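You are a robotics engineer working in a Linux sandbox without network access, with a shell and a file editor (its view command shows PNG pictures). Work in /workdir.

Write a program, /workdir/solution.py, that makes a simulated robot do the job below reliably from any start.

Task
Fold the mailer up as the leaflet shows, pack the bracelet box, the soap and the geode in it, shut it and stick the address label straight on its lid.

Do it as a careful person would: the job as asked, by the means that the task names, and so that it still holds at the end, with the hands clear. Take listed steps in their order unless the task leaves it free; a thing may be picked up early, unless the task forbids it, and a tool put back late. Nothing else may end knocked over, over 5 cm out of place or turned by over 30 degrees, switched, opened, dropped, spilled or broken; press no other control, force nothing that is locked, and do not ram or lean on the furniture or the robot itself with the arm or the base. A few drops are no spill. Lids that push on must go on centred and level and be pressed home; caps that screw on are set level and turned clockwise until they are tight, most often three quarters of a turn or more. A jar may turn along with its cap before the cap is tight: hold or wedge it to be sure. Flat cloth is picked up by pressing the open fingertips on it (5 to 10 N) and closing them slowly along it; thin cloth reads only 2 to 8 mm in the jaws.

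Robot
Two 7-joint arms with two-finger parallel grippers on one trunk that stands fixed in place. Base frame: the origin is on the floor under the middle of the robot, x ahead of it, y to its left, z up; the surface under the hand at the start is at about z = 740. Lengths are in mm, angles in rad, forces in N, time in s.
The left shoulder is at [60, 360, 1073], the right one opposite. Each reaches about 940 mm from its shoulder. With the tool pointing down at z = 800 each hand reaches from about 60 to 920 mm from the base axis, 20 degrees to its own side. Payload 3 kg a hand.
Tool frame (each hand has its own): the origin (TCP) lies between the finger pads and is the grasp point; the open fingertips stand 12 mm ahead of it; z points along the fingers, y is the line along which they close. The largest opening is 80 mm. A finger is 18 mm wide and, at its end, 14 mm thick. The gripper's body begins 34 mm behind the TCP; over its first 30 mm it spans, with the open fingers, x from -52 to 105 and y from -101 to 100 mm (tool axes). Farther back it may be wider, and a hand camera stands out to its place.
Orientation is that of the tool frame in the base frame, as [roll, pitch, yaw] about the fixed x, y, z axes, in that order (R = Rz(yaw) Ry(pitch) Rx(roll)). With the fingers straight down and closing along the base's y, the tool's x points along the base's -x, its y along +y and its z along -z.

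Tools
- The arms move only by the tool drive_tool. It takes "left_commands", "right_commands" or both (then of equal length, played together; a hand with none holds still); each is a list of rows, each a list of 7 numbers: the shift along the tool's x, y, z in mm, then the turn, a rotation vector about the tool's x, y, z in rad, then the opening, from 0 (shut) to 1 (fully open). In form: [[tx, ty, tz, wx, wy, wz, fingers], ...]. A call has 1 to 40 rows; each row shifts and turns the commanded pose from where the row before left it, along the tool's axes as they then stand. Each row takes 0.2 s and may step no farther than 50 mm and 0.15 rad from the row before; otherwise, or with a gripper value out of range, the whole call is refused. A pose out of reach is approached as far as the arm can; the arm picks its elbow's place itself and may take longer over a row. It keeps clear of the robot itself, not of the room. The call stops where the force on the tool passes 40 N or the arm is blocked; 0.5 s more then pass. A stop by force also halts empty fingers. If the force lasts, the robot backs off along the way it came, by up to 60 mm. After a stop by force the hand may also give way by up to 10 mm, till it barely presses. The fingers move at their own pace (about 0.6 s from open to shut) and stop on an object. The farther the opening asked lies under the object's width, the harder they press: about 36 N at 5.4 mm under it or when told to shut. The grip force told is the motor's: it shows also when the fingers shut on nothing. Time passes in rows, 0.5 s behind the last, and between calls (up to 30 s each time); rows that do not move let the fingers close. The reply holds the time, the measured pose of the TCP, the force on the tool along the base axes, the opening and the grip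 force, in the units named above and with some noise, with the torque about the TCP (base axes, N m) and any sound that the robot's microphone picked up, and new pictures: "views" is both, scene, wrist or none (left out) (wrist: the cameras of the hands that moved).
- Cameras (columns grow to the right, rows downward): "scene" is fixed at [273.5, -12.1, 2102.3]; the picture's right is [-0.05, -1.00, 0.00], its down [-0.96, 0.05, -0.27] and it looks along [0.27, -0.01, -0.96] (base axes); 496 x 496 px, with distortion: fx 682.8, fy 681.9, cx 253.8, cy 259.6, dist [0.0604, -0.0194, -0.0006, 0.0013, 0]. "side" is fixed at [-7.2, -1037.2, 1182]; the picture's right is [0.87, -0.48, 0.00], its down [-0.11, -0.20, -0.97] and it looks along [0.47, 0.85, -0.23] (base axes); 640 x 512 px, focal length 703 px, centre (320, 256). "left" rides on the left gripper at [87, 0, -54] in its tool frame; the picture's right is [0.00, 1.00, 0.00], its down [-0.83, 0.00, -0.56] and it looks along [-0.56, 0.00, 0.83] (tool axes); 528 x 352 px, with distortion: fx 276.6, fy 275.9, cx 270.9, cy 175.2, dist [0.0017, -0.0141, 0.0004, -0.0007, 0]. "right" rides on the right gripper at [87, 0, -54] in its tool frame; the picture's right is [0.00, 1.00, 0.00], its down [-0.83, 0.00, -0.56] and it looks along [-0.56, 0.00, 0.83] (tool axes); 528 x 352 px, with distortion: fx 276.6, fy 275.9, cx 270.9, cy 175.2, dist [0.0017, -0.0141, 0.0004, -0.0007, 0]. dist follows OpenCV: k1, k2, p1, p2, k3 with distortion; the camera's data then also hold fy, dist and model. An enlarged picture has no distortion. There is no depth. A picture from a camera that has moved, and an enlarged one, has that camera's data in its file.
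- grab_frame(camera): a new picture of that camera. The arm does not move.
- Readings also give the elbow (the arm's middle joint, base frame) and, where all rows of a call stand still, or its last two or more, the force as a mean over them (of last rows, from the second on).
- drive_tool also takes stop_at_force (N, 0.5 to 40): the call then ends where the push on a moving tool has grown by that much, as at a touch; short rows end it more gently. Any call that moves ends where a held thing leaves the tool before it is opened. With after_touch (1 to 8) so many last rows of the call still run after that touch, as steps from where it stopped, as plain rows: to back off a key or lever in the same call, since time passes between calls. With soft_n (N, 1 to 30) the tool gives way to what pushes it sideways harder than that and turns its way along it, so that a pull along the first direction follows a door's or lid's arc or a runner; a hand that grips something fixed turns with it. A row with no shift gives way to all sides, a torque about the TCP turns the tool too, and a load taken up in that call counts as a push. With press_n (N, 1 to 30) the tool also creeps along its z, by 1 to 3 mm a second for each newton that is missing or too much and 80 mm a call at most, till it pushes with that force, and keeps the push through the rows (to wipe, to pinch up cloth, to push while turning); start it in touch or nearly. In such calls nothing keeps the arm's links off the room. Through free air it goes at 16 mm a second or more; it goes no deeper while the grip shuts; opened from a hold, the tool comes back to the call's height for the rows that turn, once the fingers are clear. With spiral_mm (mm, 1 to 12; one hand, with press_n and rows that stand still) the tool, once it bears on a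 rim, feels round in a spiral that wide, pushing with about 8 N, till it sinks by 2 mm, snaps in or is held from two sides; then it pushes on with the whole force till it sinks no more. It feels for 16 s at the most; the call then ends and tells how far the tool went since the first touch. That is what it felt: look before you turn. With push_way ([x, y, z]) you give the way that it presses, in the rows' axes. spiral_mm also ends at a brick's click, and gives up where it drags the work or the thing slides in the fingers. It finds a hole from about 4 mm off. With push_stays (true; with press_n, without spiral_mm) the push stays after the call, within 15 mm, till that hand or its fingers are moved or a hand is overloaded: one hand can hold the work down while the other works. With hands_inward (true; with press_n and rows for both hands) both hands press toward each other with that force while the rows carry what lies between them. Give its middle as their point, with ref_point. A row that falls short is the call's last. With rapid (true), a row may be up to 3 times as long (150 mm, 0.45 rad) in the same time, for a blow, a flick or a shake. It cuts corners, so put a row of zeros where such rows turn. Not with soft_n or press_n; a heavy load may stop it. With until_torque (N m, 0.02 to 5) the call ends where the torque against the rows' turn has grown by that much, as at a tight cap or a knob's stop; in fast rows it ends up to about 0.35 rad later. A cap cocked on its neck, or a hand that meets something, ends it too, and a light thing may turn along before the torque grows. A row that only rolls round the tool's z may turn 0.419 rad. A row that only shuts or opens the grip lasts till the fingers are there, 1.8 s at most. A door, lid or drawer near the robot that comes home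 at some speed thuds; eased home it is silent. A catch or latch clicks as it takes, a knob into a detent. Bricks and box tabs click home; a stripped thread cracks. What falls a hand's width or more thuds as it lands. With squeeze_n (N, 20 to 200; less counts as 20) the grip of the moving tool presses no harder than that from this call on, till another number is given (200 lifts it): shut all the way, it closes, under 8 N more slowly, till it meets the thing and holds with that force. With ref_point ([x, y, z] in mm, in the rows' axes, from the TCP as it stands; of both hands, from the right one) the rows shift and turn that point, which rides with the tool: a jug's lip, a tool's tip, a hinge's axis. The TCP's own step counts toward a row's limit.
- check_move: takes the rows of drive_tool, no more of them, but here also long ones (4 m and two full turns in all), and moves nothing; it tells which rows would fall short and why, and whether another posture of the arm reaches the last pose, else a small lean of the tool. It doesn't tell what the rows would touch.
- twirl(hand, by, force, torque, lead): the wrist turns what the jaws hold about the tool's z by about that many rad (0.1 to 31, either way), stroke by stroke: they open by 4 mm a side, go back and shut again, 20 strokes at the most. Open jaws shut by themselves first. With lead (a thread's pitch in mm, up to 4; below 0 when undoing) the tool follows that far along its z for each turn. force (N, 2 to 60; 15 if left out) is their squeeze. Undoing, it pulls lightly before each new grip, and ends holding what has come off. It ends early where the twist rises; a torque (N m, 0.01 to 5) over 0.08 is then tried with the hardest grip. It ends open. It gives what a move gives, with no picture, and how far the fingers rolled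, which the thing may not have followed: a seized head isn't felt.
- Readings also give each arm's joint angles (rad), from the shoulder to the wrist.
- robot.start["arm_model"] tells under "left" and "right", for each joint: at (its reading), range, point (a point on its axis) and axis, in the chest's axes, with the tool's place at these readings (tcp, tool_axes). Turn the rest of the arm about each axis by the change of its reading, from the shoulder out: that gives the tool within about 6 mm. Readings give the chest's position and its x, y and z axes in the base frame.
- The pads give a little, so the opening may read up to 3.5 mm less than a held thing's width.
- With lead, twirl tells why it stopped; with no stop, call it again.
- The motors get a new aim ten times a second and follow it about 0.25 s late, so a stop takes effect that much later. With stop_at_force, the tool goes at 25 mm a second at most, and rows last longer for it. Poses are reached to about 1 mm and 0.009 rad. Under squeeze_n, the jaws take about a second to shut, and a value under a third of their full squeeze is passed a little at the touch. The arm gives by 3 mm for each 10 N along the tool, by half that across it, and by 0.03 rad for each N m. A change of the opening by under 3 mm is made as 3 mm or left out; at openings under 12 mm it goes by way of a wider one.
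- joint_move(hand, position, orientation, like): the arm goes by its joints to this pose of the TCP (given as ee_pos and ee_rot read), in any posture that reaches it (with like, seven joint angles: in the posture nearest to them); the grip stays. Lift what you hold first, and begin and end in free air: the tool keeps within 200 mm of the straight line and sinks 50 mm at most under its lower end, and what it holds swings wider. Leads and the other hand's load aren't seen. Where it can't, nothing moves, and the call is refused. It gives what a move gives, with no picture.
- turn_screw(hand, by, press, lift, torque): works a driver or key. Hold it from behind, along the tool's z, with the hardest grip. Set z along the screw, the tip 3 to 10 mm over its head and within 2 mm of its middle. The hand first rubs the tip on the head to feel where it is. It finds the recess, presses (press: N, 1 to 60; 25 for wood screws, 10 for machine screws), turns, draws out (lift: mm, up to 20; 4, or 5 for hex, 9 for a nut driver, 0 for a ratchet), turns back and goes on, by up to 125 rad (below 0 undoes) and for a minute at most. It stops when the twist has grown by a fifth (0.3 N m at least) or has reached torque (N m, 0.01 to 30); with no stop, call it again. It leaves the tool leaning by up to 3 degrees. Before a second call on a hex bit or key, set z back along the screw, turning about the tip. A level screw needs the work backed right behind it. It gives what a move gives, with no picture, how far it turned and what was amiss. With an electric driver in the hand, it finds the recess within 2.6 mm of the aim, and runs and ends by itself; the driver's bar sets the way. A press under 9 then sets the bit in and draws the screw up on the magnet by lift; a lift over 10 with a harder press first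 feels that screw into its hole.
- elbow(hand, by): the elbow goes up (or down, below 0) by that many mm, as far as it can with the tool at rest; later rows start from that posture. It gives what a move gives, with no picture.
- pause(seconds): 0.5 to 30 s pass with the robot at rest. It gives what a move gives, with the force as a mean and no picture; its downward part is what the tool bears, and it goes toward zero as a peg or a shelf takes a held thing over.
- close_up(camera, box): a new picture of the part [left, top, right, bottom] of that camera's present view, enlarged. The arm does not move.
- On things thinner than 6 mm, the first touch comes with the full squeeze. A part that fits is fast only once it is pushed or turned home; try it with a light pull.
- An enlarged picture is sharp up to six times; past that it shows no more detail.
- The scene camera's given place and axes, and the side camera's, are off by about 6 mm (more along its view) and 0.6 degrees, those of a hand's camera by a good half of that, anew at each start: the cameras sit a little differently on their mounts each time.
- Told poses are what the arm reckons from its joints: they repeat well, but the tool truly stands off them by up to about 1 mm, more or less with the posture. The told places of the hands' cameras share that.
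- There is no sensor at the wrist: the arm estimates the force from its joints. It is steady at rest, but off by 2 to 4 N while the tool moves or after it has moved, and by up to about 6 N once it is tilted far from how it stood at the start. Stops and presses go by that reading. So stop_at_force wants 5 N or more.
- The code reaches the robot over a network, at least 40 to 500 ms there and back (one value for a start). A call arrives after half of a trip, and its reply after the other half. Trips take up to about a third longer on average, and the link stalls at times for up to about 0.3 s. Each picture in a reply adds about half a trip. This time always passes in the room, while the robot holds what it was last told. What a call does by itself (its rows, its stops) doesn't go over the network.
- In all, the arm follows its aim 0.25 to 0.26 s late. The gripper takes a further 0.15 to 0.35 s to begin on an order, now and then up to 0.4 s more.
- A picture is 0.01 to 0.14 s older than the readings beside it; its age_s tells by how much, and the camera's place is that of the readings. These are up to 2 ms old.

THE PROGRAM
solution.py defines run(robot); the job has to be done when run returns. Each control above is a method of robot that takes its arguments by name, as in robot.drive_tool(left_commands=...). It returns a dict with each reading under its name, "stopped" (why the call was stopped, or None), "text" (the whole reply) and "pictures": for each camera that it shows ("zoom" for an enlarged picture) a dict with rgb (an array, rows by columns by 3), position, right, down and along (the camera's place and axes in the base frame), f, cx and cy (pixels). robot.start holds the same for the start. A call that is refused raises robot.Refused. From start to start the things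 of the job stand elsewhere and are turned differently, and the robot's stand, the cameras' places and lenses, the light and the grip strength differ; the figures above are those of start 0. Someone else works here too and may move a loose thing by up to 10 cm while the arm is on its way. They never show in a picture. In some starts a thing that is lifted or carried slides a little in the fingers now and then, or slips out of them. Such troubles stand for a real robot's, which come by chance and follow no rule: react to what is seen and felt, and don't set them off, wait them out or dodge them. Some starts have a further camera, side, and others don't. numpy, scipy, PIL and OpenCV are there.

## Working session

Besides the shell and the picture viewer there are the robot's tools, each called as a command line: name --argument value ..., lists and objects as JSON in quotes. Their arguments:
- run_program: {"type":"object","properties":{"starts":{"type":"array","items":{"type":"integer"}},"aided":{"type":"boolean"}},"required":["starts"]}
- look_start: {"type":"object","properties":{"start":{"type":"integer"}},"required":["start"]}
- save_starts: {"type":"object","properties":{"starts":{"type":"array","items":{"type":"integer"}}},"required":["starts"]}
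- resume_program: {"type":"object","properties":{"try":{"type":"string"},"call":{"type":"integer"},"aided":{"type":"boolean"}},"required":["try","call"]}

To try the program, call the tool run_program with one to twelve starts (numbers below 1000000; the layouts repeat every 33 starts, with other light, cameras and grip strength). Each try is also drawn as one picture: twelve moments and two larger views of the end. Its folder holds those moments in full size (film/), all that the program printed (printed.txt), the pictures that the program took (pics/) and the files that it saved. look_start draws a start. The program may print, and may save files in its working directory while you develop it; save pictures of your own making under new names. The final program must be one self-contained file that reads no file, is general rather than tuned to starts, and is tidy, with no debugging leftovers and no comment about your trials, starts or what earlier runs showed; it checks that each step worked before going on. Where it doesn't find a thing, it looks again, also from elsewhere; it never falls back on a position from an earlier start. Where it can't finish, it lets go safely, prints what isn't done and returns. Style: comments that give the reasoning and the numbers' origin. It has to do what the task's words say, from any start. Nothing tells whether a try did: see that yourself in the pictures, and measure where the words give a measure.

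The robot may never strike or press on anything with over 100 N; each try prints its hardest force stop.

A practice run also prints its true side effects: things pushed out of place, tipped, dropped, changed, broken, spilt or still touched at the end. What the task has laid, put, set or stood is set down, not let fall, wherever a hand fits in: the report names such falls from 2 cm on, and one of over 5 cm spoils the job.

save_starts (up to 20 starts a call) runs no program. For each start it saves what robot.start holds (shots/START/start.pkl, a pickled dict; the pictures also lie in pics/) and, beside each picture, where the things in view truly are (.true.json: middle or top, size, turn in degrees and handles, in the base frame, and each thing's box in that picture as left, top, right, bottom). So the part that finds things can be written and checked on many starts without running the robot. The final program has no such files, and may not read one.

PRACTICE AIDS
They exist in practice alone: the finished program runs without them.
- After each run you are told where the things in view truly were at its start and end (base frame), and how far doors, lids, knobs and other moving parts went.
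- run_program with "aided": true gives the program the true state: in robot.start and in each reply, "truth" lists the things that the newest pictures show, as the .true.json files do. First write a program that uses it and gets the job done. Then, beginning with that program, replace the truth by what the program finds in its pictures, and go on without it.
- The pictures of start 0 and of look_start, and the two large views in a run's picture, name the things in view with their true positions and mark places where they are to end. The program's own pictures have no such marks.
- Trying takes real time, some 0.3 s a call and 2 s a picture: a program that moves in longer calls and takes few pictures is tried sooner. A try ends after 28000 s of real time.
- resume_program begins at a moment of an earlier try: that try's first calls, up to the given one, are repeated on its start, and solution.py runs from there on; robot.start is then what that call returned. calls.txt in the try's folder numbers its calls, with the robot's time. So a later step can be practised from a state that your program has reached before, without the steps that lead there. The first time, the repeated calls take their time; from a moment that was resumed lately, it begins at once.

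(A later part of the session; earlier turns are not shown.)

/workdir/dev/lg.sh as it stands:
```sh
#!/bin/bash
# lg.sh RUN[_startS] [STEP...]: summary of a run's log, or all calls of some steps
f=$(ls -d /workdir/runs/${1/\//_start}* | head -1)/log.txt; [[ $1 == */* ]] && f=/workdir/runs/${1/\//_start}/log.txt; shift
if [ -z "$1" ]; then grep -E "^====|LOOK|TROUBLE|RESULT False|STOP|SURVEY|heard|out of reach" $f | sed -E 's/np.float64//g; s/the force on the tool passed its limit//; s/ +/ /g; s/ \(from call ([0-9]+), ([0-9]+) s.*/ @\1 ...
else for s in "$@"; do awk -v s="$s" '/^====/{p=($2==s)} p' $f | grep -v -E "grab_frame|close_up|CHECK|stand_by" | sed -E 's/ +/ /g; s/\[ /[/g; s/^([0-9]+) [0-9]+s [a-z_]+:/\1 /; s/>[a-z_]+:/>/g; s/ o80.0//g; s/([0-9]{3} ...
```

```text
start 36: the program ran to its end; ended at 1450 s after 757 calls; force stops 1, the hardest at 40 N; side effects: none; picture: runs/103_start36/film.png
truly, at the start (base frame, mm): mailer middle [609.0, -110.0, 742.0], turned 108.0 degrees; bracelet box middle [742.0, 90.0, 749.0], turned -124.0 degrees; mailer inside top [605.0, -112.0, 743.0], turned 108.0 degrees; soap middle [738.0, 262.0, 749.0], turned 123.0 degrees; geode middle [556.0, 249.0, 749.0], turned 148.0 degrees; address label middle [691.0, -420.0, 815.0], turned -53.0 degrees; mailer left lid wing middle [483.0, -259.0, 742.0], turned to -0.0 degrees (shut 90.0, open 0.0); mailer left back ear middle [566.0, -243.0, 742.0], turned to -0.0 degrees (shut 90.0, open 0.0); mailer lid middle [452.0, -160.0, 742.0], turned to -0.0 degrees (shut 90.0, open 0.0); mailer left outer wall middle [646.0, -227.0, 742.0], turned to -0.0 degrees (shut 90.0, open 0.0); mailer back wall middle [530.0, -135.0, 742.0], turned to -0.0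 degrees (shut 90.0, open 0.0); mailer left wall top middle [656.0, -258.0, 742.0], turned to -0.0 degrees (shut 90.0, open 0.0); mailer left inner wall middle [665.0, -288.0, 742.0], turned to -0.0 degrees (shut 90.0, open 0.0); mailer tuck flap middle [378.0, -183.0, 741.0], turned to 0.0 degrees (shut 90.0, open 0.0); mailer right inner wall middle [553.0, 68.0, 742.0], turned to -0.0 degrees (shut 90.0, open 0.0); label feeder middle [739.0, -384.0, 777.0], turned -53.0 degrees
truly, at the end (base frame, mm): mailer middle [541.0, 2.0, 741.0], turned -90.0 degrees; bracelet box middle [541.0, 45.0, 752.0], turned -90.0 degrees; mailer inside top [545.0, 2.0, 743.0], turned -90.0 degrees; soap middle [569.0, -20.0, 752.0], turned -179.0 degrees; geode middle [521.0, -25.0, 752.0], turned -9.0 degrees; address label middle [541.0, -11.0, 799.0], turned -90.0 degrees; mailer right wall top middle [541.0, -88.0, 800.0], turned to 88.7 degrees (shut 90.0, open 0.0); mailer left wall top middle [541.0, 92.0, 800.0], turned to 90.0 degrees (shut 90.0, open 0.0); mailer right front ear middle [510.0, -88.0, 769.0], turned to 89.5 degrees (shut 90.0, open 0.0); mailer right lid wing middle [542.0, -80.0, 776.0], turned to 88.9 degrees (shut 90.0, open 0.0); mailer left front ear middle [510.0, 92.0, 769.0], turned to 89.5 degrees (shut 90.0, open 0.0); mailer left lid wing middle [541.0, 84.0, 776.0], turned to 88.9 degrees (shut 90.0, open 0.0); mailer right outer wall middle [541.0, -91.0, 771.0], turned to 89.5 degrees (shut 90.0, open 0.0); mailer left outer wall middle [541.0, 96.0, 771.0], turned to 89.5 degrees (shut 90.0, open 0.0); mailer right inner wall middle [541.0, -84.0, 771.0], turned to 90.6 degrees (shut 90.0, open 0.0); mailer left inner wall middle [541.0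, 88.0, 771.0], turned to 89.3 degrees (shut 90.0, open 0.0)
truly, parts that move: mailer left lid wing turns from 90 (shut) to 0 (open) degrees: -0 at the start, -5.3 to 148.5 on the way, 88.9 at the end; mailer left back ear turns from 90 (shut) to 0 (open) degrees: -0 at the start, -0 to 140.6 on the way, 89.5 at the end; mailer lid turns from 90 (shut) to 0 (open) degrees: -0 at the start, -42.2 to 91.5 on the way, 91.2 at the end; mailer left outer wall turns from 90 (shut) to 0 (open) degrees: -0 at the start, -0.8 to 90.4 on the way, 89.5 at the end; mailer back wall turns from 90 (shut) to 0 (open) degrees: -0 at the start, -0 to 132.2 on the way, 91.1 at the end; mailer left wall top turns from 90 (shut) to 0 (open) degrees: -0 at the start, -0.4 to 98.1 on the way, 90 at the end; mailer left inner wall turns from 90 (shut) to 0 (open) degrees: -0 at the start, -0 to 106.5 on the way, 89.3 at the end; mailer tuck flap turns from 90 (shut) to 0 (open) degrees: 0 at the start, 0 to 144.1 on the way, 88 at the end
clear the ground: the geode is not in the jaws
ALL DONE
757 calls, 1448 s, real 1467 s

start 38: the program ran to its end; ended at 1237 s after 741 calls; force stops 0; side effects: none; picture: runs/103_start38/film.png
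truly, at the start (base frame, mm): mailer middle [522.0, -21.0, 742.0], turned -102.0 degrees; bracelet box middle [432.0, 194.0, 749.0], turned 152.0 degrees; mailer inside top [525.0, -22.0, 743.0], turned -102.0 degrees; soap middle [559.0, 336.0, 749.0], turned 66.0 degrees; geode middle [591.0, 200.0, 751.0], turned -64.0 degrees; address label middle [607.0, -365.0, 815.0], turned -90.0 degrees; mailer right outer wall middle [496.0, -141.0, 742.0], turned to -0.0 degrees (shut 90.0, open 0.0); mailer right back ear middle [578.0, -149.0, 741.0], turned to 0.0 degrees (shut 90.0, open 0.0); mailer right wall top middle [490.0, -173.0, 742.0], turned to -0.0 degrees (shut 90.0, open 0.0); mailer right inner wall middle [483.0, -204.0, 742.0], turned to -0.0 degrees (shut 90.0, open 0.0); mailer back wall middle [603.0, -38.0, 741.0], turned to 0.0 degrees (shut 90.0, open 0.0); mailer right front ear middle [418.0, -115.0, 742.0], turned to -0.0 degrees (shut 90.0, open 0.0); mailer right lid wing middle [662.0, -156.0, 741.0], turned to 0.0 degrees (shut 90.0, open 0.0); mailer left inner wall middle [560.0, 162.0, 741.0], turned to -0.0 degrees (shut 90.0, open 0.0); mailer front wall middle [441.0, -4.0, 742.0], turned to -0.0 degrees (shut 90.0, open 0.0); mailer lid middle [683.0, -55.0, 741.0], turned to -0.0 degrees (shut 90.0, open 0.0)
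truly, at the end (base frame, mm): mailer middle [524.0, 52.0, 741.0], turned -91.0 degrees; bracelet box middle [524.0, 97.0, 752.0], turned 89.0 degrees; mailer inside top [528.0, 52.0, 743.0], turned -91.0 degrees; soap middle [553.0, 30.0, 752.0], turned -1.0 degrees; geode middle [504.0, 28.0, 752.0], turned 167.0 degrees; address label middle [525.0, 40.0, 799.0], turned -90.0 degrees; mailer left wall top middle [525.0, 143.0, 799.0], turned to 92.7 degrees (shut 90.0, open 0.0); mailer right wall top middle [522.0, -38.0, 799.0], turned to 91.2 degrees (shut 90.0, open 0.0); mailer left front ear middle [495.0, 143.0, 769.0], turned to 89.5 degrees (shut 90.0, open 0.0); mailer left lid wing middle [526.0, 135.0, 776.0], turned to 88.9 degrees (shut 90.0, open 0.0); mailer right front ear middle [492.0, -37.0, 769.0], turned to 89.5 degrees (shut 90.0, open 0.0); mailer right lid wing middle [523.0, -30.0, 776.0], turned to 88.9 degrees (shut 90.0, open 0.0); mailer left outer wall middle [525.0, 146.0, 771.0], turned to 89.5 degrees (shut 90.0, open 0.0); mailer right outer wall middle [522.0, -41.0, 771.0], turned to 89.5 degrees (shut 90.0, open 0.0); mailer left inner wall middle [525.0, 139.0, 771.0], turned to 86.6 degrees (shut 90.0, open 0.0); mailer right inner wall middle [522.0, -34.0, 771.0], turned to 88.1 degrees (shut 90.0, open 0.0)
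truly, parts that move: mailer right outer wall turns from 90 (shut) to 0 (open) degrees: -0 at the start, -0 to 90.5 on the way, 89.5 at the end; mailer right back ear turns from 90 (shut) to 0 (open) degrees: 0 at the start, 0 to 139.7 on the way, 89.5 at the end; mailer right wall top turns from 90 (shut) to 0 (open) degrees: -0 at the start, -0.3 to 99.1 on the way, 91.2 at the end; mailer right inner wall turns from 90 (shut) to 0 (open) degrees: -0 at the start, -0 to 105.1 on the way, 88.1 at the end; mailer back wall turns from 90 (shut) to 0 (open) degrees: 0 at the start, 0 to 133.5 on the way, 91.1 at the end; mailer right front ear turns from 90 (shut) to 0 (open) degrees: -0 at the start, -6.7 to 142.2 on the way, 89.5 at the end; mailer right lid wing turns from 90 (shut) to 0 (open) degrees: 0 at the start, 0 to 149.7 on the way, 88.9 at the end; mailer left inner wall turns from 90 (shut) to 0 (open) degrees: -0 at the start, -0 to 106.4 on the way, 86.6 at the end
clear the ground: the thing slipped out of the fingers
clear the ground: the soap slipped out of the fingers
clear the ground: the thing slipped out of the fingers
ALL DONE
741 calls, 1236 s, real 1299 s

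start 41: the program ran to its end; ended at 1386 s after 750 calls; force stops 2, the hardest at 40 N; side effects: none; picture: runs/103_start41/film.png
truly, at the start (base frame, mm): mailer middle [670.0, -34.0, 742.0], turned 10.0 degrees; bracelet box middle [496.0, 378.0, 749.0], turned -162.0 degrees; mailer inside top [669.0, -30.0, 743.0], turned 10.0 degrees; soap middle [596.0, 311.0, 749.0], turned -37.0 degrees; geode middle [727.0, 355.0, 749.0], turned -80.0 degrees; address label middle [522.0, -299.0, 815.0], turned -102.0 degrees; mailer left front ear middle [573.0, -135.0, 742.0], turned to -0.0 degrees (shut 90.0, open 0.0); label feeder middle [580.0, -312.0, 777.0], turned -102.0 degrees; mailer left wall top middle [518.0, -62.0, 742.0], turned to -0.0 degrees (shut 90.0, open 0.0); mailer left inner wall middle [486.0, -68.0, 742.0], turned to -0.0 degrees (shut 90.0, open 0.0); mailer left outer wall middle [549.0, -56.0, 742.0], turned to -0.0 degrees (shut 90.0, open 0.0); mailer front wall middle [685.0, -115.0, 742.0], turned to -0.0 degrees (shut 90.0, open 0.0); mailer left back ear middle [543.0, 26.0, 742.0], turned to -0.0 degrees (shut 90.0, open 0.0); mailer tuck flap middle [626.0, 204.0, 741.0], turned to 0.0 degrees (shut 90.0, open 0.0); mailer back wall middle [655.0, 48.0, 742.0], turned to -0.0 degrees (shut 90.0, open 0.0); mailer left lid wing middle [539.0, 110.0, 742.0], turned to -0.0 degrees (shut 90.0, open 0.0)
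truly, at the end (base frame, mm): mailer middle [587.0, 71.0, 741.0], turned -89.0 degrees; bracelet box middle [584.0, 115.0, 752.0], turned -89.0 degrees; mailer inside top [591.0, 71.0, 743.0], turned -89.0 degrees; soap middle [614.0, 51.0, 752.0], turned -180.0 degrees; geode middle [568.0, 48.0, 752.0], turned 176.0 degrees; address label middle [587.0, 60.0, 799.0], turned -87.0 degrees; mailer left wall top middle [585.0, 162.0, 799.0], turned to 92.7 degrees (shut 90.0, open 0.0); mailer right wall top middle [588.0, -19.0, 800.0], turned to 88.8 degrees (shut 90.0, open 0.0); mailer right front ear middle [557.0, -19.0, 769.0], turned to 89.5 degrees (shut 90.0, open 0.0); mailer left front ear middle [555.0, 161.0, 769.0], turned to 89.5 degrees (shut 90.0, open 0.0); mailer left lid wing middle [586.0, 154.0, 776.0], turned to 89.4 degrees (shut 90.0, open 0.0); mailer right lid wing middle [589.0, -11.0, 776.0], turned to 88.9 degrees (shut 90.0, open 0.0); mailer left outer wall middle [585.0, 165.0, 771.0], turned to 89.5 degrees (shut 90.0, open 0.0); mailer right outer wall middle [588.0, -22.0, 771.0], turned to 89.5 degrees (shut 90.0, open 0.0); mailer right inner wall middle [588.0, -15.0, 771.0], turned to 90.5 degrees (shut 90.0, open 0.0); mailer left inner wall middle [585.0, 158.0, 771.0], turned to 86.6 degrees (shut 90.0, open 0.0)
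truly, parts that move: mailer left front ear turns from 90 (shut) to 0 (open) degrees: -0 at the start, -6.8 to 141.7 on the way, 89.5 at the end; mailer left wall top turns from 90 (shut) to 0 (open) degrees: -0 at the start, -0.3 to 98.2 on the way, 92.7 at the end; mailer left inner wall turns from 90 (shut) to 0 (open) degrees: -0 at the start, -0 to 106.8 on the way, 86.6 at the end; mailer left outer wall turns from 90 (shut) to 0 (open) degrees: -0 at the start, -0.2 to 90.4 on the way, 89.5 at the end; mailer front wall turns from 90 (shut) to 0 (open) degrees: -0 at the start, -0 to 138.1 on the way, 89.4 at the end; mailer left back ear turns from 90 (shut) to 0 (open) degrees: -0 at the start, -0 to 140.7 on the way, 89.5 at the end; mailer tuck flap turns from 90 (shut) to 0 (open) degrees: 0 at the start, 0 to 147.2 on the way, 88 at the end; mailer back wall turns from 90 (shut) to 0 (open) degrees: -0 at the start, -0 to 134.1 on the way, 91.1 at the end
fold the front wall: not right yet
ALL DONE
750 calls, 1385 s, real 1457 s

start 43: the program ran to its end; ended at 1570 s after 760 calls; force stops 1, the hardest at 51 N; side effects: none; picture: runs/103_start43/film.png
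truly, at the start (base frame, mm): mailer middle [602.0, 74.0, 741.0], turned -100.0 degrees; bracelet box middle [530.0, 467.0, 749.0], turned 21.0 degrees; mailer inside top [606.0, 74.0, 743.0], turned -100.0 degrees; soap middle [704.0, 350.0, 749.0], turned 118.0 degrees; geode middle [805.0, 278.0, 749.0], turned -82.0 degrees; address label middle [742.0, -193.0, 815.0], turned -129.0 degrees; mailer right front ear middle [502.0, -24.0, 741.0], turned to -0.0 degrees (shut 90.0, open 0.0); mailer right wall top middle [575.0, -78.0, 741.0], turned to 0.0 degrees (shut 90.0, open 0.0); mailer right outer wall middle [581.0, -46.0, 741.0], turned to -0.0 degrees (shut 90.0, open 0.0); mailer right inner wall middle [570.0, -110.0, 741.0], turned to 0.0 degrees (shut 90.0, open 0.0); mailer front wall middle [520.0, 89.0, 741.0], turned to 0.0 degrees (shut 90.0, open 0.0); mailer right back ear middle [663.0, -52.0, 741.0], turned to 0.0 degrees (shut 90.0, open 0.0); mailer left front ear middle [541.0, 200.0, 741.0], turned to -0.0 degrees (shut 90.0, open 0.0); mailer left inner wall middle [634.0, 258.0, 741.0], turned to 0.0 degrees (shut 90.0, open 0.0); mailer left wall top middle [628.0, 227.0, 741.0], turned to 0.0 degrees (shut 90.0, open 0.0); mailer back wall middle [684.0, 60.0, 741.0], turned to -0.0 degrees (shut 90.0, open 0.0)
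truly, at the end (base frame, mm): mailer middle [544.0, 31.0, 741.0], turned -89.0 degrees; bracelet box middle [544.0, 77.0, 752.0], turned -89.0 degrees; mailer inside top [548.0, 31.0, 743.0], turned -89.0 degrees; soap middle [573.0, 12.0, 752.0], turned -179.0 degrees; geode middle [527.0, 5.0, 752.0], turned 22.0 degrees; address label middle [545.0, 19.0, 799.0], turned -89.0 degrees; mailer left wall top middle [542.0, 121.0, 800.0], turned to 89.5 degrees (shut 90.0, open 0.0); mailer right wall top middle [545.0, -59.0, 799.0], turned to 92.8 degrees (shut 90.0, open 0.0); mailer left lid wing middle [543.0, 113.0, 776.0], turned to 88.9 degrees (shut 90.0, open 0.0); mailer left front ear middle [512.0, 121.0, 769.0], turned to 89.5 degrees (shut 90.0, open 0.0); mailer right front ear middle [515.0, -60.0, 769.0], turned to 89.5 degrees (shut 90.0, open 0.0); mailer right lid wing middle [546.0, -51.0, 776.0], turned to 88.9 degrees (shut 90.0, open 0.0); mailer left outer wall middle [542.0, 124.0, 771.0], turned to 89.5 degrees (shut 90.0, open 0.0); mailer right outer wall middle [545.0, -63.0, 771.0], turned to 89.5 degrees (shut 90.0, open 0.0); mailer left inner wall middle [542.0, 117.0, 771.0], turned to 89.8 degrees (shut 90.0, open 0.0); mailer right inner wall middle [545.0, -55.0, 771.0], turned to 86.4 degrees (shut 90.0, open 0.0)
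truly, parts that move: mailer right front ear turns from 90 (shut) to 0 (open) degrees: -0 at the start, -6.5 to 141.9 on the way, 89.5 at the end; mailer right wall top turns from 90 (shut) to 0 (open) degrees: 0 at the start, -0.3 to 99.3 on the way, 92.8 at the end; mailer right outer wall turns from 90 (shut) to 0 (open) degrees: -0 at the start, -0 to 90.4 on the way, 89.5 at the end; mailer right inner wall turns from 90 (shut) to 0 (open) degrees: 0 at the start, 0 to 108.5 on the way, 86.4 at the end; mailer front wall turns from 90 (shut) to 0 (open) degrees: 0 at the start, 0 to 137.9 on the way, 89.4 at the end; mailer right back ear turns from 90 (shut) to 0 (open) degrees: 0 at the start, 0 to 140.5 on the way, 89.5 at the end; mailer left front ear turns from 90 (shut) to 0 (open) degrees: -0 at the start, -6.5 to 141.1 on the way, 89.5 at the end; mailer left inner wall turns from 90 (shut) to 0 (open) degrees: 0 at the start, 0 to 107 on the way, 89.8 at the end
pack the soap: the soap is not in the jaws
pack the geode: the thing slipped out of the fingers
pack the geode: the geode slipped out of the fingers
pack the geode: the thing slipped out of the fingers
pack the geode: the geode slipped out of the fingers
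ALL DONE
760 calls, 1568 s, real 1522 s

start 44: the program ran to its end; ended at 1208 s after 713 calls; force stops 1, the hardest at 40 N; side effects: none; picture: runs/103_start44/film.png
truly, at the start (base frame, mm): mailer middle [619.0, -85.0, 742.0], turned -68.0 degrees; bracelet box middle [567.0, 256.0, 749.0], turned 58.0 degrees; mailer inside top [623.0, -84.0, 743.0], turned -68.0 degrees; soap middle [716.0, 211.0, 749.0], turned -117.0 degrees; geode middle [792.0, 308.0, 749.0], turned 87.0 degrees; address label middle [495.0, -317.0, 815.0], turned -96.0 degrees; label feeder middle [555.0, -322.0, 777.0], turned -96.0 degrees; mailer right front ear middle [586.0, -221.0, 742.0], turned to -0.0 degrees (shut 90.0, open 0.0); mailer right outer wall middle [665.0, -199.0, 742.0], turned to -0.0 degrees (shut 90.0, open 0.0); mailer right wall top middle [678.0, -229.0, 742.0], turned to -0.0 degrees (shut 90.0, open 0.0); mailer right inner wall middle [689.0, -258.0, 742.0], turned to -0.0 degrees (shut 90.0, open 0.0); mailer front wall middle [543.0, -116.0, 742.0], turned to -0.0 degrees (shut 90.0, open 0.0); mailer left inner wall middle [549.0, 88.0, 742.0], turned to -0.0 degrees (shut 90.0, open 0.0); mailer right back ear middle [738.0, -160.0, 742.0], turned to -0.0 degrees (shut 90.0, open 0.0); mailer left wall top middle [561.0, 58.0, 742.0], turned to -0.0 degrees (shut 90.0, open 0.0); mailer back wall middle [696.0, -54.0, 742.0], turned to -0.0 degrees (shut 90.0, open 0.0)
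truly, at the end (base frame, mm): mailer middle [599.0, 53.0, 741.0], turned -89.0 degrees; bracelet box middle [597.0, 97.0, 752.0], turned 91.0 degrees; mailer inside top [603.0, 53.0, 743.0], turned -89.0 degrees; soap middle [623.0, 32.0, 752.0], turned 179.0 degrees; geode middle [576.0, 29.0, 752.0], turned 177.0 degrees; address label middle [600.0, 40.0, 799.0], turned -88.0 degrees; mailer left wall top middle [598.0, 143.0, 800.0], turned to 90.0 degrees (shut 90.0, open 0.0); mailer right wall top middle [599.0, -38.0, 800.0], turned to 87.9 degrees (shut 90.0, open 0.0); mailer right front ear middle [569.0, -38.0, 769.0], turned to 89.5 degrees (shut 90.0, open 0.0); mailer left front ear middle [567.0, 142.0, 769.0], turned to 89.5 degrees (shut 90.0, open 0.0); mailer left lid wing middle [599.0, 135.0, 776.0], turned to 88.9 degrees (shut 90.0, open 0.0); mailer right lid wing middle [600.0, -30.0, 776.0], turned to 88.9 degrees (shut 90.0, open 0.0); mailer left outer wall middle [598.0, 146.0, 771.0], turned to 89.5 degrees (shut 90.0, open 0.0); mailer right outer wall middle [600.0, -41.0, 771.0], turned to 89.5 degrees (shut 90.0, open 0.0); mailer right inner wall middle [599.0, -34.0, 771.0], turned to 91.4 degrees (shut 90.0, open 0.0); mailer left inner wall middle [598.0, 139.0, 771.0], turned to 89.3 degrees (shut 90.0, open 0.0)
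truly, parts that move: mailer right front ear turns from 90 (shut) to 0 (open) degrees: -0 at the start, -7.2 to 143.3 on the way, 89.5 at the end; mailer right outer wall turns from 90 (shut) to 0 (open) degrees: -0 at the start, -0 to 90.4 on the way, 89.5 at the end; mailer right wall top turns from 90 (shut) to 0 (open) degrees: -0 at the start, -0.3 to 99.1 on the way, 87.9 at the end; mailer right inner wall turns from 90 (shut) to 0 (open) degrees: -0 at the start, -0 to 109.7 on the way, 91.4 at the end; mailer front wall turns from 90 (shut) to 0 (open) degrees: -0 at the start, -0 to 138.3 on the way, 89.4 at the end; mailer left inner wall turns from 90 (shut) to 0 (open) degrees: -0 at the start, -0 to 107.1 on the way, 89.3 at the end; mailer right back ear turns from 90 (shut) to 0 (open) degrees: -0 at the start, -0 to 140.4 on the way, 89.5 at the end; mailer left wall top turns from 90 (shut) to 0 (open) degrees: -0 at the start, -0.3 to 98.8 on the way, 90 at the end
ALL DONE
713 calls, 1208 s, real 1311 s

start 46: the program ran to its end; ended at 1280 s after 715 calls; force stops 1, the hardest at 40 N; side effects: none; picture: runs/103_start46/film.png
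truly, at the start (base frame, mm): mailer middle [595.0, 83.0, 741.0], turned -90.0 degrees; bracelet box middle [712.0, 391.0, 749.0], turned 57.0 degrees; mailer inside top [599.0, 83.0, 743.0], turned -90.0 degrees; soap middle [858.0, 266.0, 749.0], turned 78.0 degrees; geode middle [574.0, 291.0, 752.0], turned 157.0 degrees; address label middle [699.0, -288.0, 815.0], turned -112.0 degrees; mailer right inner wall middle [593.0, -103.0, 741.0], turned to 0.0 degrees (shut 90.0, open 0.0); mailer right wall top middle [594.0, -72.0, 741.0], turned to 0.0 degrees (shut 90.0, open 0.0); mailer right back ear middle [676.0, -31.0, 741.0], turned to 0.0 degrees (shut 90.0, open 0.0); mailer right outer wall middle [594.0, -39.0, 741.0], turned to 0.0 degrees (shut 90.0, open 0.0); mailer right lid wing middle [759.0, -21.0, 741.0], turned to 0.0 degrees (shut 90.0, open 0.0); label feeder middle [755.0, -311.0, 777.0], turned -112.0 degrees; mailer left inner wall middle [597.0, 270.0, 741.0], turned to 0.0 degrees (shut 90.0, open 0.0); mailer left wall top middle [596.0, 238.0, 741.0], turned to -0.0 degrees (shut 90.0, open 0.0); mailer right front ear middle [512.0, -30.0, 741.0], turned to 0.0 degrees (shut 90.0, open 0.0); candle cup middle [572.0, 606.0, 754.0], turned 90.0 degrees
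truly, at the end (base frame, mm): mailer middle [580.0, 90.0, 741.0], turned -90.0 degrees; bracelet box middle [580.0, 135.0, 752.0], turned 90.0 degrees; mailer inside top [584.0, 90.0, 743.0], turned -90.0 degrees; soap middle [609.0, 70.0, 752.0], turned 0.0 degrees; geode middle [561.0, 66.0, 752.0], turned -4.0 degrees; address label middle [581.0, 78.0, 799.0], turned -90.0 degrees; mailer right wall top middle [580.0, 0.0, 800.0], turned to 90.4 degrees (shut 90.0, open 0.0); mailer left wall top middle [580.0, 180.0, 800.0], turned to 89.2 degrees (shut 90.0, open 0.0); mailer right front ear middle [549.0, 0.0, 769.0], turned to 89.5 degrees (shut 90.0, open 0.0); mailer right lid wing middle [581.0, 8.0, 776.0], turned to 88.9 degrees (shut 90.0, open 0.0); mailer left front ear middle [549.0, 180.0, 769.0], turned to 89.5 degrees (shut 90.0, open 0.0); mailer left lid wing middle [581.0, 173.0, 776.0], turned to 88.9 degrees (shut 90.0, open 0.0); mailer right outer wall middle [580.0, -3.0, 771.0], turned to 89.5 degrees (shut 90.0, open 0.0); mailer left outer wall middle [580.0, 184.0, 771.0], turned to 89.5 degrees (shut 90.0, open 0.0); mailer right inner wall middle [580.0, 4.0, 771.0], turned to 88.9 degrees (shut 90.0, open 0.0); mailer left inner wall middle [580.0, 177.0, 771.0], turned to 90.1 degrees (shut 90.0, open 0.0)
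truly, parts that move: mailer right inner wall turns from 90 (shut) to 0 (open) degrees: 0 at the start, 0 to 108.7 on the way, 88.9 at the end; mailer right wall top turns from 90 (shut) to 0 (open) degrees: 0 at the start, -0.3 to 99 on the way, 90.4 at the end; mailer right back ear turns from 90 (shut) to 0 (open) degrees: 0 at the start, 0 to 141.2 on the way, 89.5 at the end; mailer right outer wall turns from 90 (shut) to 0 (open) degrees: 0 at the start, 0 to 90.4 on the way, 89.5 at the end; mailer right lid wing turns from 90 (shut) to 0 (open) degrees: 0 at the start, 0 to 150.1 on the way, 88.9 at the end; mailer left inner wall turns from 90 (shut) to 0 (open) degrees: 0 at the start, 0 to 108.5 on the way, 90.1 at the end; mailer left wall top turns from 90 (shut) to 0 (open) degrees: -0 at the start, -0.4 to 98.2 on the way, 89.2 at the end; mailer right front ear turns from 90 (shut) to 0 (open) degrees: 0 at the start, -8.4 to 139.5 on the way, 89.5 at the end
ALL DONE
715 calls, 1279 s, real 1362 s

start 48: the program ran to its end; ended at 1378 s after 749 calls; force stops 0; side effects: none; picture: runs/103_start48/film.png
truly, at the start (base frame, mm): mailer middle [482.0, 2.0, 741.0], turned -95.0 degrees; bracelet box middle [462.0, 344.0, 749.0], turned -49.0 degrees; mailer inside top [486.0, 2.0, 743.0], turned -95.0 degrees; soap middle [594.0, 325.0, 749.0], turned -165.0 degrees; geode middle [785.0, 190.0, 749.0], turned -77.0 degrees; address label middle [592.0, -387.0, 815.0], turned -59.0 degrees; mailer right inner wall middle [466.0, -184.0, 741.0], turned to 0.0 degrees (shut 90.0, open 0.0); mailer right back ear middle [554.0, -118.0, 741.0], turned to 0.0 degrees (shut 90.0, open 0.0); label feeder middle [643.0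, -356.0, 777.0], turned -59.0 degrees; mailer right wall top middle [469.0, -152.0, 741.0], turned to 0.0 degrees (shut 90.0, open 0.0); mailer right outer wall middle [471.0, -120.0, 741.0], turned to -0.0 degrees (shut 90.0, open 0.0); mailer right lid wing middle [638.0, -115.0, 741.0], turned to 0.0 degrees (shut 90.0, open 0.0); mailer left inner wall middle [499.0, 188.0, 741.0], turned to 0.0 degrees (shut 90.0, open 0.0); mailer right front ear middle [391.0, -104.0, 741.0], turned to -0.0 degrees (shut 90.0, open 0.0); mailer left wall top middle [496.0, 156.0, 741.0], turned to 0.0 degrees (shut 90.0, open 0.0); mailer back wall middle [565.0, -5.0, 741.0], turned to -0.0 degrees (shut 90.0, open 0.0)
truly, at the end (base frame, mm): mailer middle [530.0, 43.0, 741.0], turned -89.0 degrees; bracelet box middle [530.0, 86.0, 752.0], turned -89.0 degrees; mailer inside top [534.0, 43.0, 743.0], turned -89.0 degrees; soap middle [557.0, 24.0, 752.0], turned -180.0 degrees; geode middle [510.0, 19.0, 752.0], turned 171.0 degrees; address label middle [531.0, 31.0, 799.0], turned -89.0 degrees; mailer left wall top middle [529.0, 133.0, 799.0], turned to 91.6 degrees (shut 90.0, open 0.0); mailer right wall top middle [531.0, -47.0, 799.0], turned to 91.2 degrees (shut 90.0, open 0.0); mailer left front ear middle [499.0, 133.0, 769.0], turned to 89.5 degrees (shut 90.0, open 0.0); mailer left lid wing middle [530.0, 126.0, 776.0], turned to 88.9 degrees (shut 90.0, open 0.0); mailer right front ear middle [500.0, -47.0, 769.0], turned to 89.5 degrees (shut 90.0, open 0.0); mailer left outer wall middle [529.0, 137.0, 771.0], turned to 89.5 degrees (shut 90.0, open 0.0); mailer right lid wing middle [532.0, -39.0, 776.0], turned to 88.9 degrees (shut 90.0, open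 0.0); mailer right outer wall middle [531.0, -50.0, 771.0], turned to 89.5 degrees (shut 90.0, open 0.0); mailer left inner wall middle [529.0, 130.0, 771.0], turned to 87.7 degrees (shut 90.0, open 0.0); mailer right inner wall middle [531.0, -43.0, 771.0], turned to 88.1 degrees (shut 90.0, open 0.0)
truly, parts that move: mailer right inner wall turns from 90 (shut) to 0 (open) degrees: 0 at the start, 0 to 106.1 on the way, 88.1 at the end; mailer right back ear turns from 90 (shut) to 0 (open) degrees: 0 at the start, 0 to 141.4 on the way, 89.5 at the end; mailer right wall top turns from 90 (shut) to 0 (open) degrees: 0 at the start, -0.4 to 99.2 on the way, 91.2 at the end; mailer right outer wall turns from 90 (shut) to 0 (open) degrees: -0 at the start, -0 to 90.4 on the way, 89.5 at the end; mailer right lid wing turns from 90 (shut) to 0 (open) degrees: 0 at the start, 0 to 150.2 on the way, 88.9 at the end; mailer left inner wall turns from 90 (shut) to 0 (open) degrees: 0 at the start, 0 to 106.8 on the way, 87.7 at the end; mailer right front ear turns from 90 (shut) to 0 (open) degrees: -0 at the start, -7.7 to 141.6 on the way, 89.5 at the end; mailer left wall top turns from 90 (shut) to 0 (open) degrees: 0 at the start, -0.4 to 98.2 on the way, 91.6 at the end
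pack the bracelet box: the bracelet box is not in the jaws
ALL DONE
749 calls, 1377 s, real 1431 s

start 49: the program ran to its end; ended at 1190 s after 748 calls; force stops 1, the hardest at 40 N; side effects: none; picture: runs/103_start49/film.png
truly, at the start (base frame, mm): mailer middle [584.0, 39.0, 742.0], turned -124.0 degrees; bracelet box middle [544.0, 339.0, 749.0], turned -46.0 degrees; mailer inside top [587.0, 37.0, 743.0], turned -124.0 degrees; soap middle [570.0, 454.0, 749.0], turned -175.0 degrees; geode middle [770.0, 258.0, 749.0], turned 174.0 degrees; address label middle [648.0, -287.0, 815.0], turned -83.0 degrees; mailer right wall top middle [498.0, -90.0, 742.0], turned to -0.0 degrees (shut 90.0, open 0.0); mailer right outer wall middle [516.0, -63.0, 742.0], turned to -0.0 degrees (shut 90.0, open 0.0); mailer right inner wall middle [481.0, -116.0, 742.0], turned to -0.0 degrees (shut 90.0, open 0.0); mailer right front ear middle [453.0, -10.0, 742.0], turned to -0.0 degrees (shut 90.0, open 0.0); mailer right back ear middle [589.0, -101.0, 742.0], turned to -0.0 degrees (shut 90.0, open 0.0); mailer front wall middle [515.0, 85.0, 742.0], turned to -0.0 degrees (shut 90.0, open 0.0); mailer back wall middle [653.0, -7.0, 742.0], turned to -0.0 degrees (shut 90.0, open 0.0); mailer right lid wing middle [665.0, -138.0, 742.0], turned to -0.0 degrees (shut 90.0, open 0.0); mailer lid middle [721.0, -52.0, 742.0], turned to 0.0 degrees (shut 90.0, open 0.0); mailer left front ear middle [579.0, 179.0, 742.0], turned to -0.0 degrees (shut 90.0, open 0.0)
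truly, at the end (base frame, mm): mailer middle [558.0, 137.0, 741.0], turned -95.0 degrees; bracelet box middle [753.0, 456.0, 749.0], turned -90.0 degrees; mailer inside top [562.0, 137.0, 743.0], turned -95.0 degrees; soap middle [635.0, 462.0, 749.0], turned 180.0 degrees; geode middle [785.0, 325.0, 749.0], turned 172.0 degrees; address label middle [648.0, -287.0, 815.0], turned -83.0 degrees; mailer right lid wing middle [625.0, 28.0, 848.0], turned to 0.0 degrees (shut 90.0, open 0.0); mailer left lid wing middle [642.0, 234.0, 848.0], turned to -1.4 degrees (shut 90.0, open 0.0); mailer tuck flap middle [656.0, 129.0, 921.0], turned to 16.0 degrees (shut 90.0, open 0.0); mailer left wall top middle [566.0, 227.0, 799.0], turned to 90.8 degrees (shut 90.0, open 0.0); mailer right wall top middle [551.0, 47.0, 800.0], turned to 89.9 degrees (shut 90.0, open 0.0); mailer left front ear middle [535.0, 229.0, 769.0], turned to 89.5 degrees (shut 90.0, open 0.0); mailer left outer wall middle [566.0, 230.0, 771.0], turned to 89.5 degrees (shut 90.0, open 0.0); mailer lid middle [633.0, 131.0, 848.0], turned to -22.6 degrees (shut 90.0, open 0.0); mailer left inner wall middle [565.0, 223.0, 771.0], turned to 88.5 degrees (shut 90.0, open 0.0); mailer right outer wall middle [551.0, 44.0, 771.0], turned to 89.5 degrees (shut 90.0, open 0.0)
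truly, parts that move: mailer right wall top turns from 90 (shut) to 0 (open) degrees: -0 at the start, -0.3 to 98.2 on the way, 89.9 at the end; mailer right outer wall turns from 90 (shut) to 0 (open) degrees: -0 at the start, -0 to 90.4 on the way, 89.5 at the end; mailer right inner wall turns from 90 (shut) to 0 (open) degrees: -0 at the start, -0 to 105.1 on the way, 89.4 at the end; mailer right front ear turns from 90 (shut) to 0 (open) degrees: -0 at the start, -8 to 142.1 on the way, 89.5 at the end; mailer right back ear turns from 90 (shut) to 0 (open) degrees: -0 at the start, -0.7 to 140.9 on the way, 89.5 at the end; mailer front wall turns from 90 (shut) to 0 (open) degrees: -0 at the start, -0 to 138.7 on the way, 89.8 at the end; mailer back wall turns from 90 (shut) to 0 (open) degrees: -0 at the start, -0 to 134.6 on the way, 89.7 at the end; mailer right lid wing turns from 90 (shut) to 0 (open) degrees: -0 at the start, -0 to -0 on the way, 0 at the end
roll the right wall: not right yet
roll the left wall: not right yet
roll the left wall: not right yet
roll the left wall: not right yet
roll the left wall: not right yet
FAILED at 11 roll the left wall
748 calls, 1190 s, real 1319 s

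start 52: the program ran to its end; ended at 1274 s after 760 calls; force stops 0; side effects: none; picture: runs/103_start52/film.png
truly, at the start (base frame, mm): mailer middle [553.0, -35.0, 741.0], turned -100.0 degrees; bracelet box middle [501.0, 275.0, 749.0], turned 54.0 degrees; mailer inside top [557.0, -36.0, 743.0], turned -100.0 degrees; soap middle [656.0, 259.0, 749.0], turned -48.0 degrees; geode middle [720.0, 174.0, 749.0], turned 99.0 degrees; address label middle [688.0, -344.0, 815.0], turned -73.0 degrees; mailer left inner wall middle [584.0, 149.0, 741.0], turned to 0.0 degrees (shut 90.0, open 0.0); mailer left wall top middle [579.0, 118.0, 741.0], turned to 0.0 degrees (shut 90.0, open 0.0); mailer right back ear middle [614.0, -161.0, 741.0], turned to 0.0 degrees (shut 90.0, open 0.0); red candle middle [569.0, 554.0, 774.0], turned -90.0 degrees; mailer right lid wing middle [698.0, -164.0, 741.0], turned to 0.0 degrees (shut 90.0, open 0.0); mailer left outer wall middle [573.0, 86.0, 741.0], turned to -0.0 degrees (shut 90.0, open 0.0); mailer right outer wall middle [532.0, -156.0, 741.0], turned to -0.0 degrees (shut 90.0, open 0.0); mailer right wall top middle [527.0, -188.0, 741.0], turned to 0.0 degrees (shut 90.0, open 0.0); label feeder middle [745.0, -327.0, 777.0], turned -73.0 degrees; mailer right inner wall middle [522.0, -219.0, 741.0], turned to 0.0 degrees (shut 90.0, open 0.0)
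truly, at the end (base frame, mm): mailer middle [536.0, 34.0, 741.0], turned -90.0 degrees; bracelet box middle [537.0, 75.0, 752.0], turned 90.0 degrees; mailer inside top [540.0, 34.0, 743.0], turned -90.0 degrees; soap middle [566.0, 11.0, 752.0], turned -180.0 degrees; geode middle [520.0, 10.0, 752.0], turned 13.0 degrees; address label middle [537.0, 22.0, 799.0], turned -89.0 degrees; mailer left wall top middle [536.0, 124.0, 799.0], turned to 90.7 degrees (shut 90.0, open 0.0); mailer right wall top middle [537.0, -57.0, 800.0], turned to 88.9 degrees (shut 90.0, open 0.0); mailer left front ear middle [506.0, 124.0, 769.0], turned to 89.5 degrees (shut 90.0, open 0.0); mailer left lid wing middle [537.0, 116.0, 776.0], turned to 88.9 degrees (shut 90.0, open 0.0); mailer right front ear middle [506.0, -57.0, 769.0], turned to 89.5 degrees (shut 90.0, open 0.0); mailer right lid wing middle [537.0, -49.0, 776.0], turned to 88.9 degrees (shut 90.0, open 0.0); mailer left outer wall middle [536.0, 127.0, 771.0], turned to 89.5 degrees (shut 90.0, open 0.0); mailer right outer wall middle [537.0, -60.0, 771.0], turned to 89.5 degrees (shut 90.0, open 0.0); mailer left inner wall middle [536.0, 120.0, 771.0], turned to 88.6 degrees (shut 90.0, open 0.0); mailer right inner wall middle [537.0, -53.0, 771.0], turned to 90.4 degrees (shut 90.0, open 0.0)
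truly, parts that move: mailer left inner wall turns from 90 (shut) to 0 (open) degrees: 0 at the start, 0 to 107 on the way, 88.6 at the end; mailer left wall top turns from 90 (shut) to 0 (open) degrees: 0 at the start, -0.4 to 98.8 on the way, 90.7 at the end; mailer right back ear turns from 90 (shut) to 0 (open) degrees: 0 at the start, 0 to 139.7 on the way, 89.5 at the end; mailer right lid wing turns from 90 (shut) to 0 (open) degrees: 0 at the start, 0 to 146.6 on the way, 88.9 at the end; mailer left outer wall turns from 90 (shut) to 0 (open) degrees: -0 at the start, -0.1 to 90.4 on the way, 89.5 at the end; mailer right outer wall turns from 90 (shut) to 0 (open) degrees: -0 at the start, -0 to 90.5 on the way, 89.5 at the end; mailer right wall top turns from 90 (shut) to 0 (open) degrees: 0 at the start, -0.3 to 99.1 on the way, 88.9 at the end; mailer right inner wall turns from 90 (shut) to 0 (open) degrees: 0 at the start, 0 to 110.1 on the way, 90.4 at the end
clear the ground: stopped in row 8 (left hand): the force on the tool changed by as much as was asked; the commanded pose now lies on the row's line, as far along as the tool got
ALL DONE
760 calls, 1273 s, real 1337 s
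```

```bash
cd /workdir; W=210 dev/lg.sh 103/49 | tail -32; sed -n 600,640p src/e_steps.py; grep -n "def side_stands" -A6 src/e_steps.py
```

```text
==== 5 fold the back wall @185 291s
 LOOK x=521(-1.0) y=11 yaw=0 F=85(+4.5) B=38 L=2 T=20 [0.99]
 LOOK x=522 y=12(+1.6) yaw=0 F=83(+2.8) B=73 L=-19 T=14 [0.99]
==== 6 turn the box @236 392s
 LOOK x=551 y=130 yaw=-90 F=85 B=62 L=-21 T=16 [1.00]
==== 7 fold the right ears @255 434s
 LOOK x=551 y=130 yaw=-90 F=81 B=65 L=-19 T=15 rbe=82 [0.99]
 LOOK x=550 y=130 yaw=-90 F=81 B=66 L=-20 T=16 rbe=82 rfe=85 [0.99]
==== 8 fold the left ears @296 522s
 LOOK x=550 y=129 yaw=-90 F=81 B=67 L=-21 T=17 lbe=85 rbe=86(+5.0) rfe=86(+2.7) [0.99]
 LOOK x=550 y=129 yaw=-90 F=81 B=67 L=-21 T=16 lbe=83 lfe=85 rbe=87(+5.4) rfe=85(+2.6) [0.99]
==== 9 raise the side flaps @333 608s
 LOOK x=550 y=129 yaw=-90 F=81 B=67 L=-20 T=15 lbe=84(+3.7) lfe=85 lo=32 lt=9 rbe=86(+4.3) rfe=85 ro=31 rt=10(+3.8) [0.99]
==== 10 roll the right wall @354 648s
380 689s roll_side:1867 move 1 |r [543.5 40.8 771.5] F[-2 -3 2] o9.1 STOP stopped in row 1 (left hand): at 40 N (the readings
386 697s roll_side:1871 land 10 |r [542.8 41.1 770.9] F[-2 -4 27] o9.4 e29 heard: click, click
 LOOK x=553 y=132(+1.5) yaw=-92 F=91 B=86 L=-22 T=15 lbe=84 lfe=85 lo=25 lt=9 li=-1 rbe=83 rfe=85(-4.6) ro=90 rt=47(-42.0) ri=58(-32.0) [0.98]
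 RESULT False
 LOOK x=561 y=134(+1.0) yaw=-95 F=94 B=87 L=-23 T=16 lbe=83 lfe=85 lo=22 lt=9 li=4 rbe=83(-6.7) rfe=86(-3.7) ro=89 rt=90 ri=90 [0.99]
==== 11 roll the left wall @446 773s
471 815s roll_side:1871 land 10 |l [561.3 223.7 769.2] F[-1 2 26] o9.4 e41 heard: click, click
 LOOK x=560 y=133(+1.3) yaw=-95 F=93 B=88 L=-21 T=15 lbe=86 lfe=88 lo=92 lt=90 li=90 rbe=84 rfe=86 ro=89 rt=90 ri=90 [0.98]
 RESULT False
 LOOK x=560 y=133(+1.3) yaw=-95 F=96(+6.0) B=88 L=-21 T=16 lbe=85 lfe=89 lo=92 lt=90 li=90 rbe=84(-6.0) rfe=86(-3.6) ro=91 rt=90 ri=90 [0.98]
 LOOK x=559 y=136 yaw=-95 F=94 B=88 L=-21 T=16 lbe=85 lfe=88 lo=92 lt=90 li=90 rbe=83 rfe=86 ro=90 rt=90 ri=90 [0.98]
 RESULT False
 LOOK x=559 y=136 yaw=-95 F=96(+6.3) B=88 L=-21 T=16 lbe=85 lfe=89 lo=92 lt=90 li=90 rbe=83(-7.0) rfe=86(-3.8) ro=91 rt=90 ri=90 [0.98]
 LOOK x=560 y=135(+1.3) yaw=-94 F=93 B=89 L=-21 T=15 lbe=85 lfe=88 lo=92 lt=90 li=90 rbe=83 rfe=86 ro=90 rt=90 ri=89 [0.98]
 RESULT False
 LOOK x=560 y=135(+1.3) yaw=-94 F=95(+5.3) B=89 L=-21 T=16 lbe=86 lfe=89 lo=92 lt=90 li=90 rbe=83(-6.5) rfe=86(-3.7) ro=91 rt=90 ri=89 [0.98]
 LOOK x=559 y=138(+1.0) yaw=-95 F=93 B=88 L=-20 T=15 lbe=86 lfe=88 lo=92 lt=90 li=90 rbe=83 rfe=85 ro=90 rt=90 ri=89 [0.98]
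 RESULT False
                arms.move({hand: raised(arms.aim[hand], -2)}, 1)        # ... and the palm presses them home
                home = arms.pose(hand)[2, 3] - palm[2, 3] < 1.2
                arms.move({hand: astride(89.5, 18)}, 4)
            if home:
                break
            arms.grip(hand, 26.)
        arms.grip(hand, 80.)                # wide, or a wall that springs open would be lifted along
        arms.move({hand: astride(89.5, 95)})
        self.let_go(opposite(hand))
        self.look()
        return home and self.side_stands(s)

    def side_stands(self, s):
        return self.angle(SIDE[s] + 'outer') > 83 and self.angle(SIDE[s] + 'top') + self.angle(SIDE[s] + 'inner') > 150

    def press_side(self, s):
        """Presses a wall's top with about 25 N. It is home where the fingers sink to the wall's height."""
        arms, hand = self.arms, HAND_ON[s]
        top = self.frame() @ tip([s * 88, 0, 62], down(-90, -90, 8))
        arms.travel({hand: raised(top, 25)}, {hand: 0.})
        arms.land({hand: top}, 12)
        home = arms.pose(hand)[2, 3] - top[2, 3] < 1.5
        self.let_go(hand)
        return home

    def seat_sides(self, attempt):
        home = []
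        for s in (1, -1):
            home.append(self.press_side(s))
            self.stand_by(**{HAND_ON[s]: SIDE_VIEW})
        self.room.mailer.update({SIDE[s] + name: angle for s in SIDE for name, angle in (
            ('outer', 90.), ('top', 93.), ('inner', 87.), ('front ear', 90.), ('back ear', 90.))}, front=90., back=90.)
        self.loose = {'lid', 'tuck'}
        self.look()
        return all(home)

    # ------------------------------------------------------------ the lid

    def fold_tuck(self, attempt):
        """Presses the tuck flap's edge toward the lid's crease. The push goes down into the box, so it needs no holding."""
        self.look()
612:    def side_stands(self, s):
613-        return self.angle(SIDE[s] + 'outer') > 83 and self.angle(SIDE[s] + 'top') + self.angle(SIDE[s] + 'inner') > 150
614-
615-    def press_side(self, s):
616-        """Presses a wall's top with about 25 N. It is home where the fingers sink to the wall's height."""
617-        arms, hand = self.arms, HAND_ON[s]
618-        top = self.frame() @ tip([s * 88, 0, 62], down(-90, -90, 8))
```

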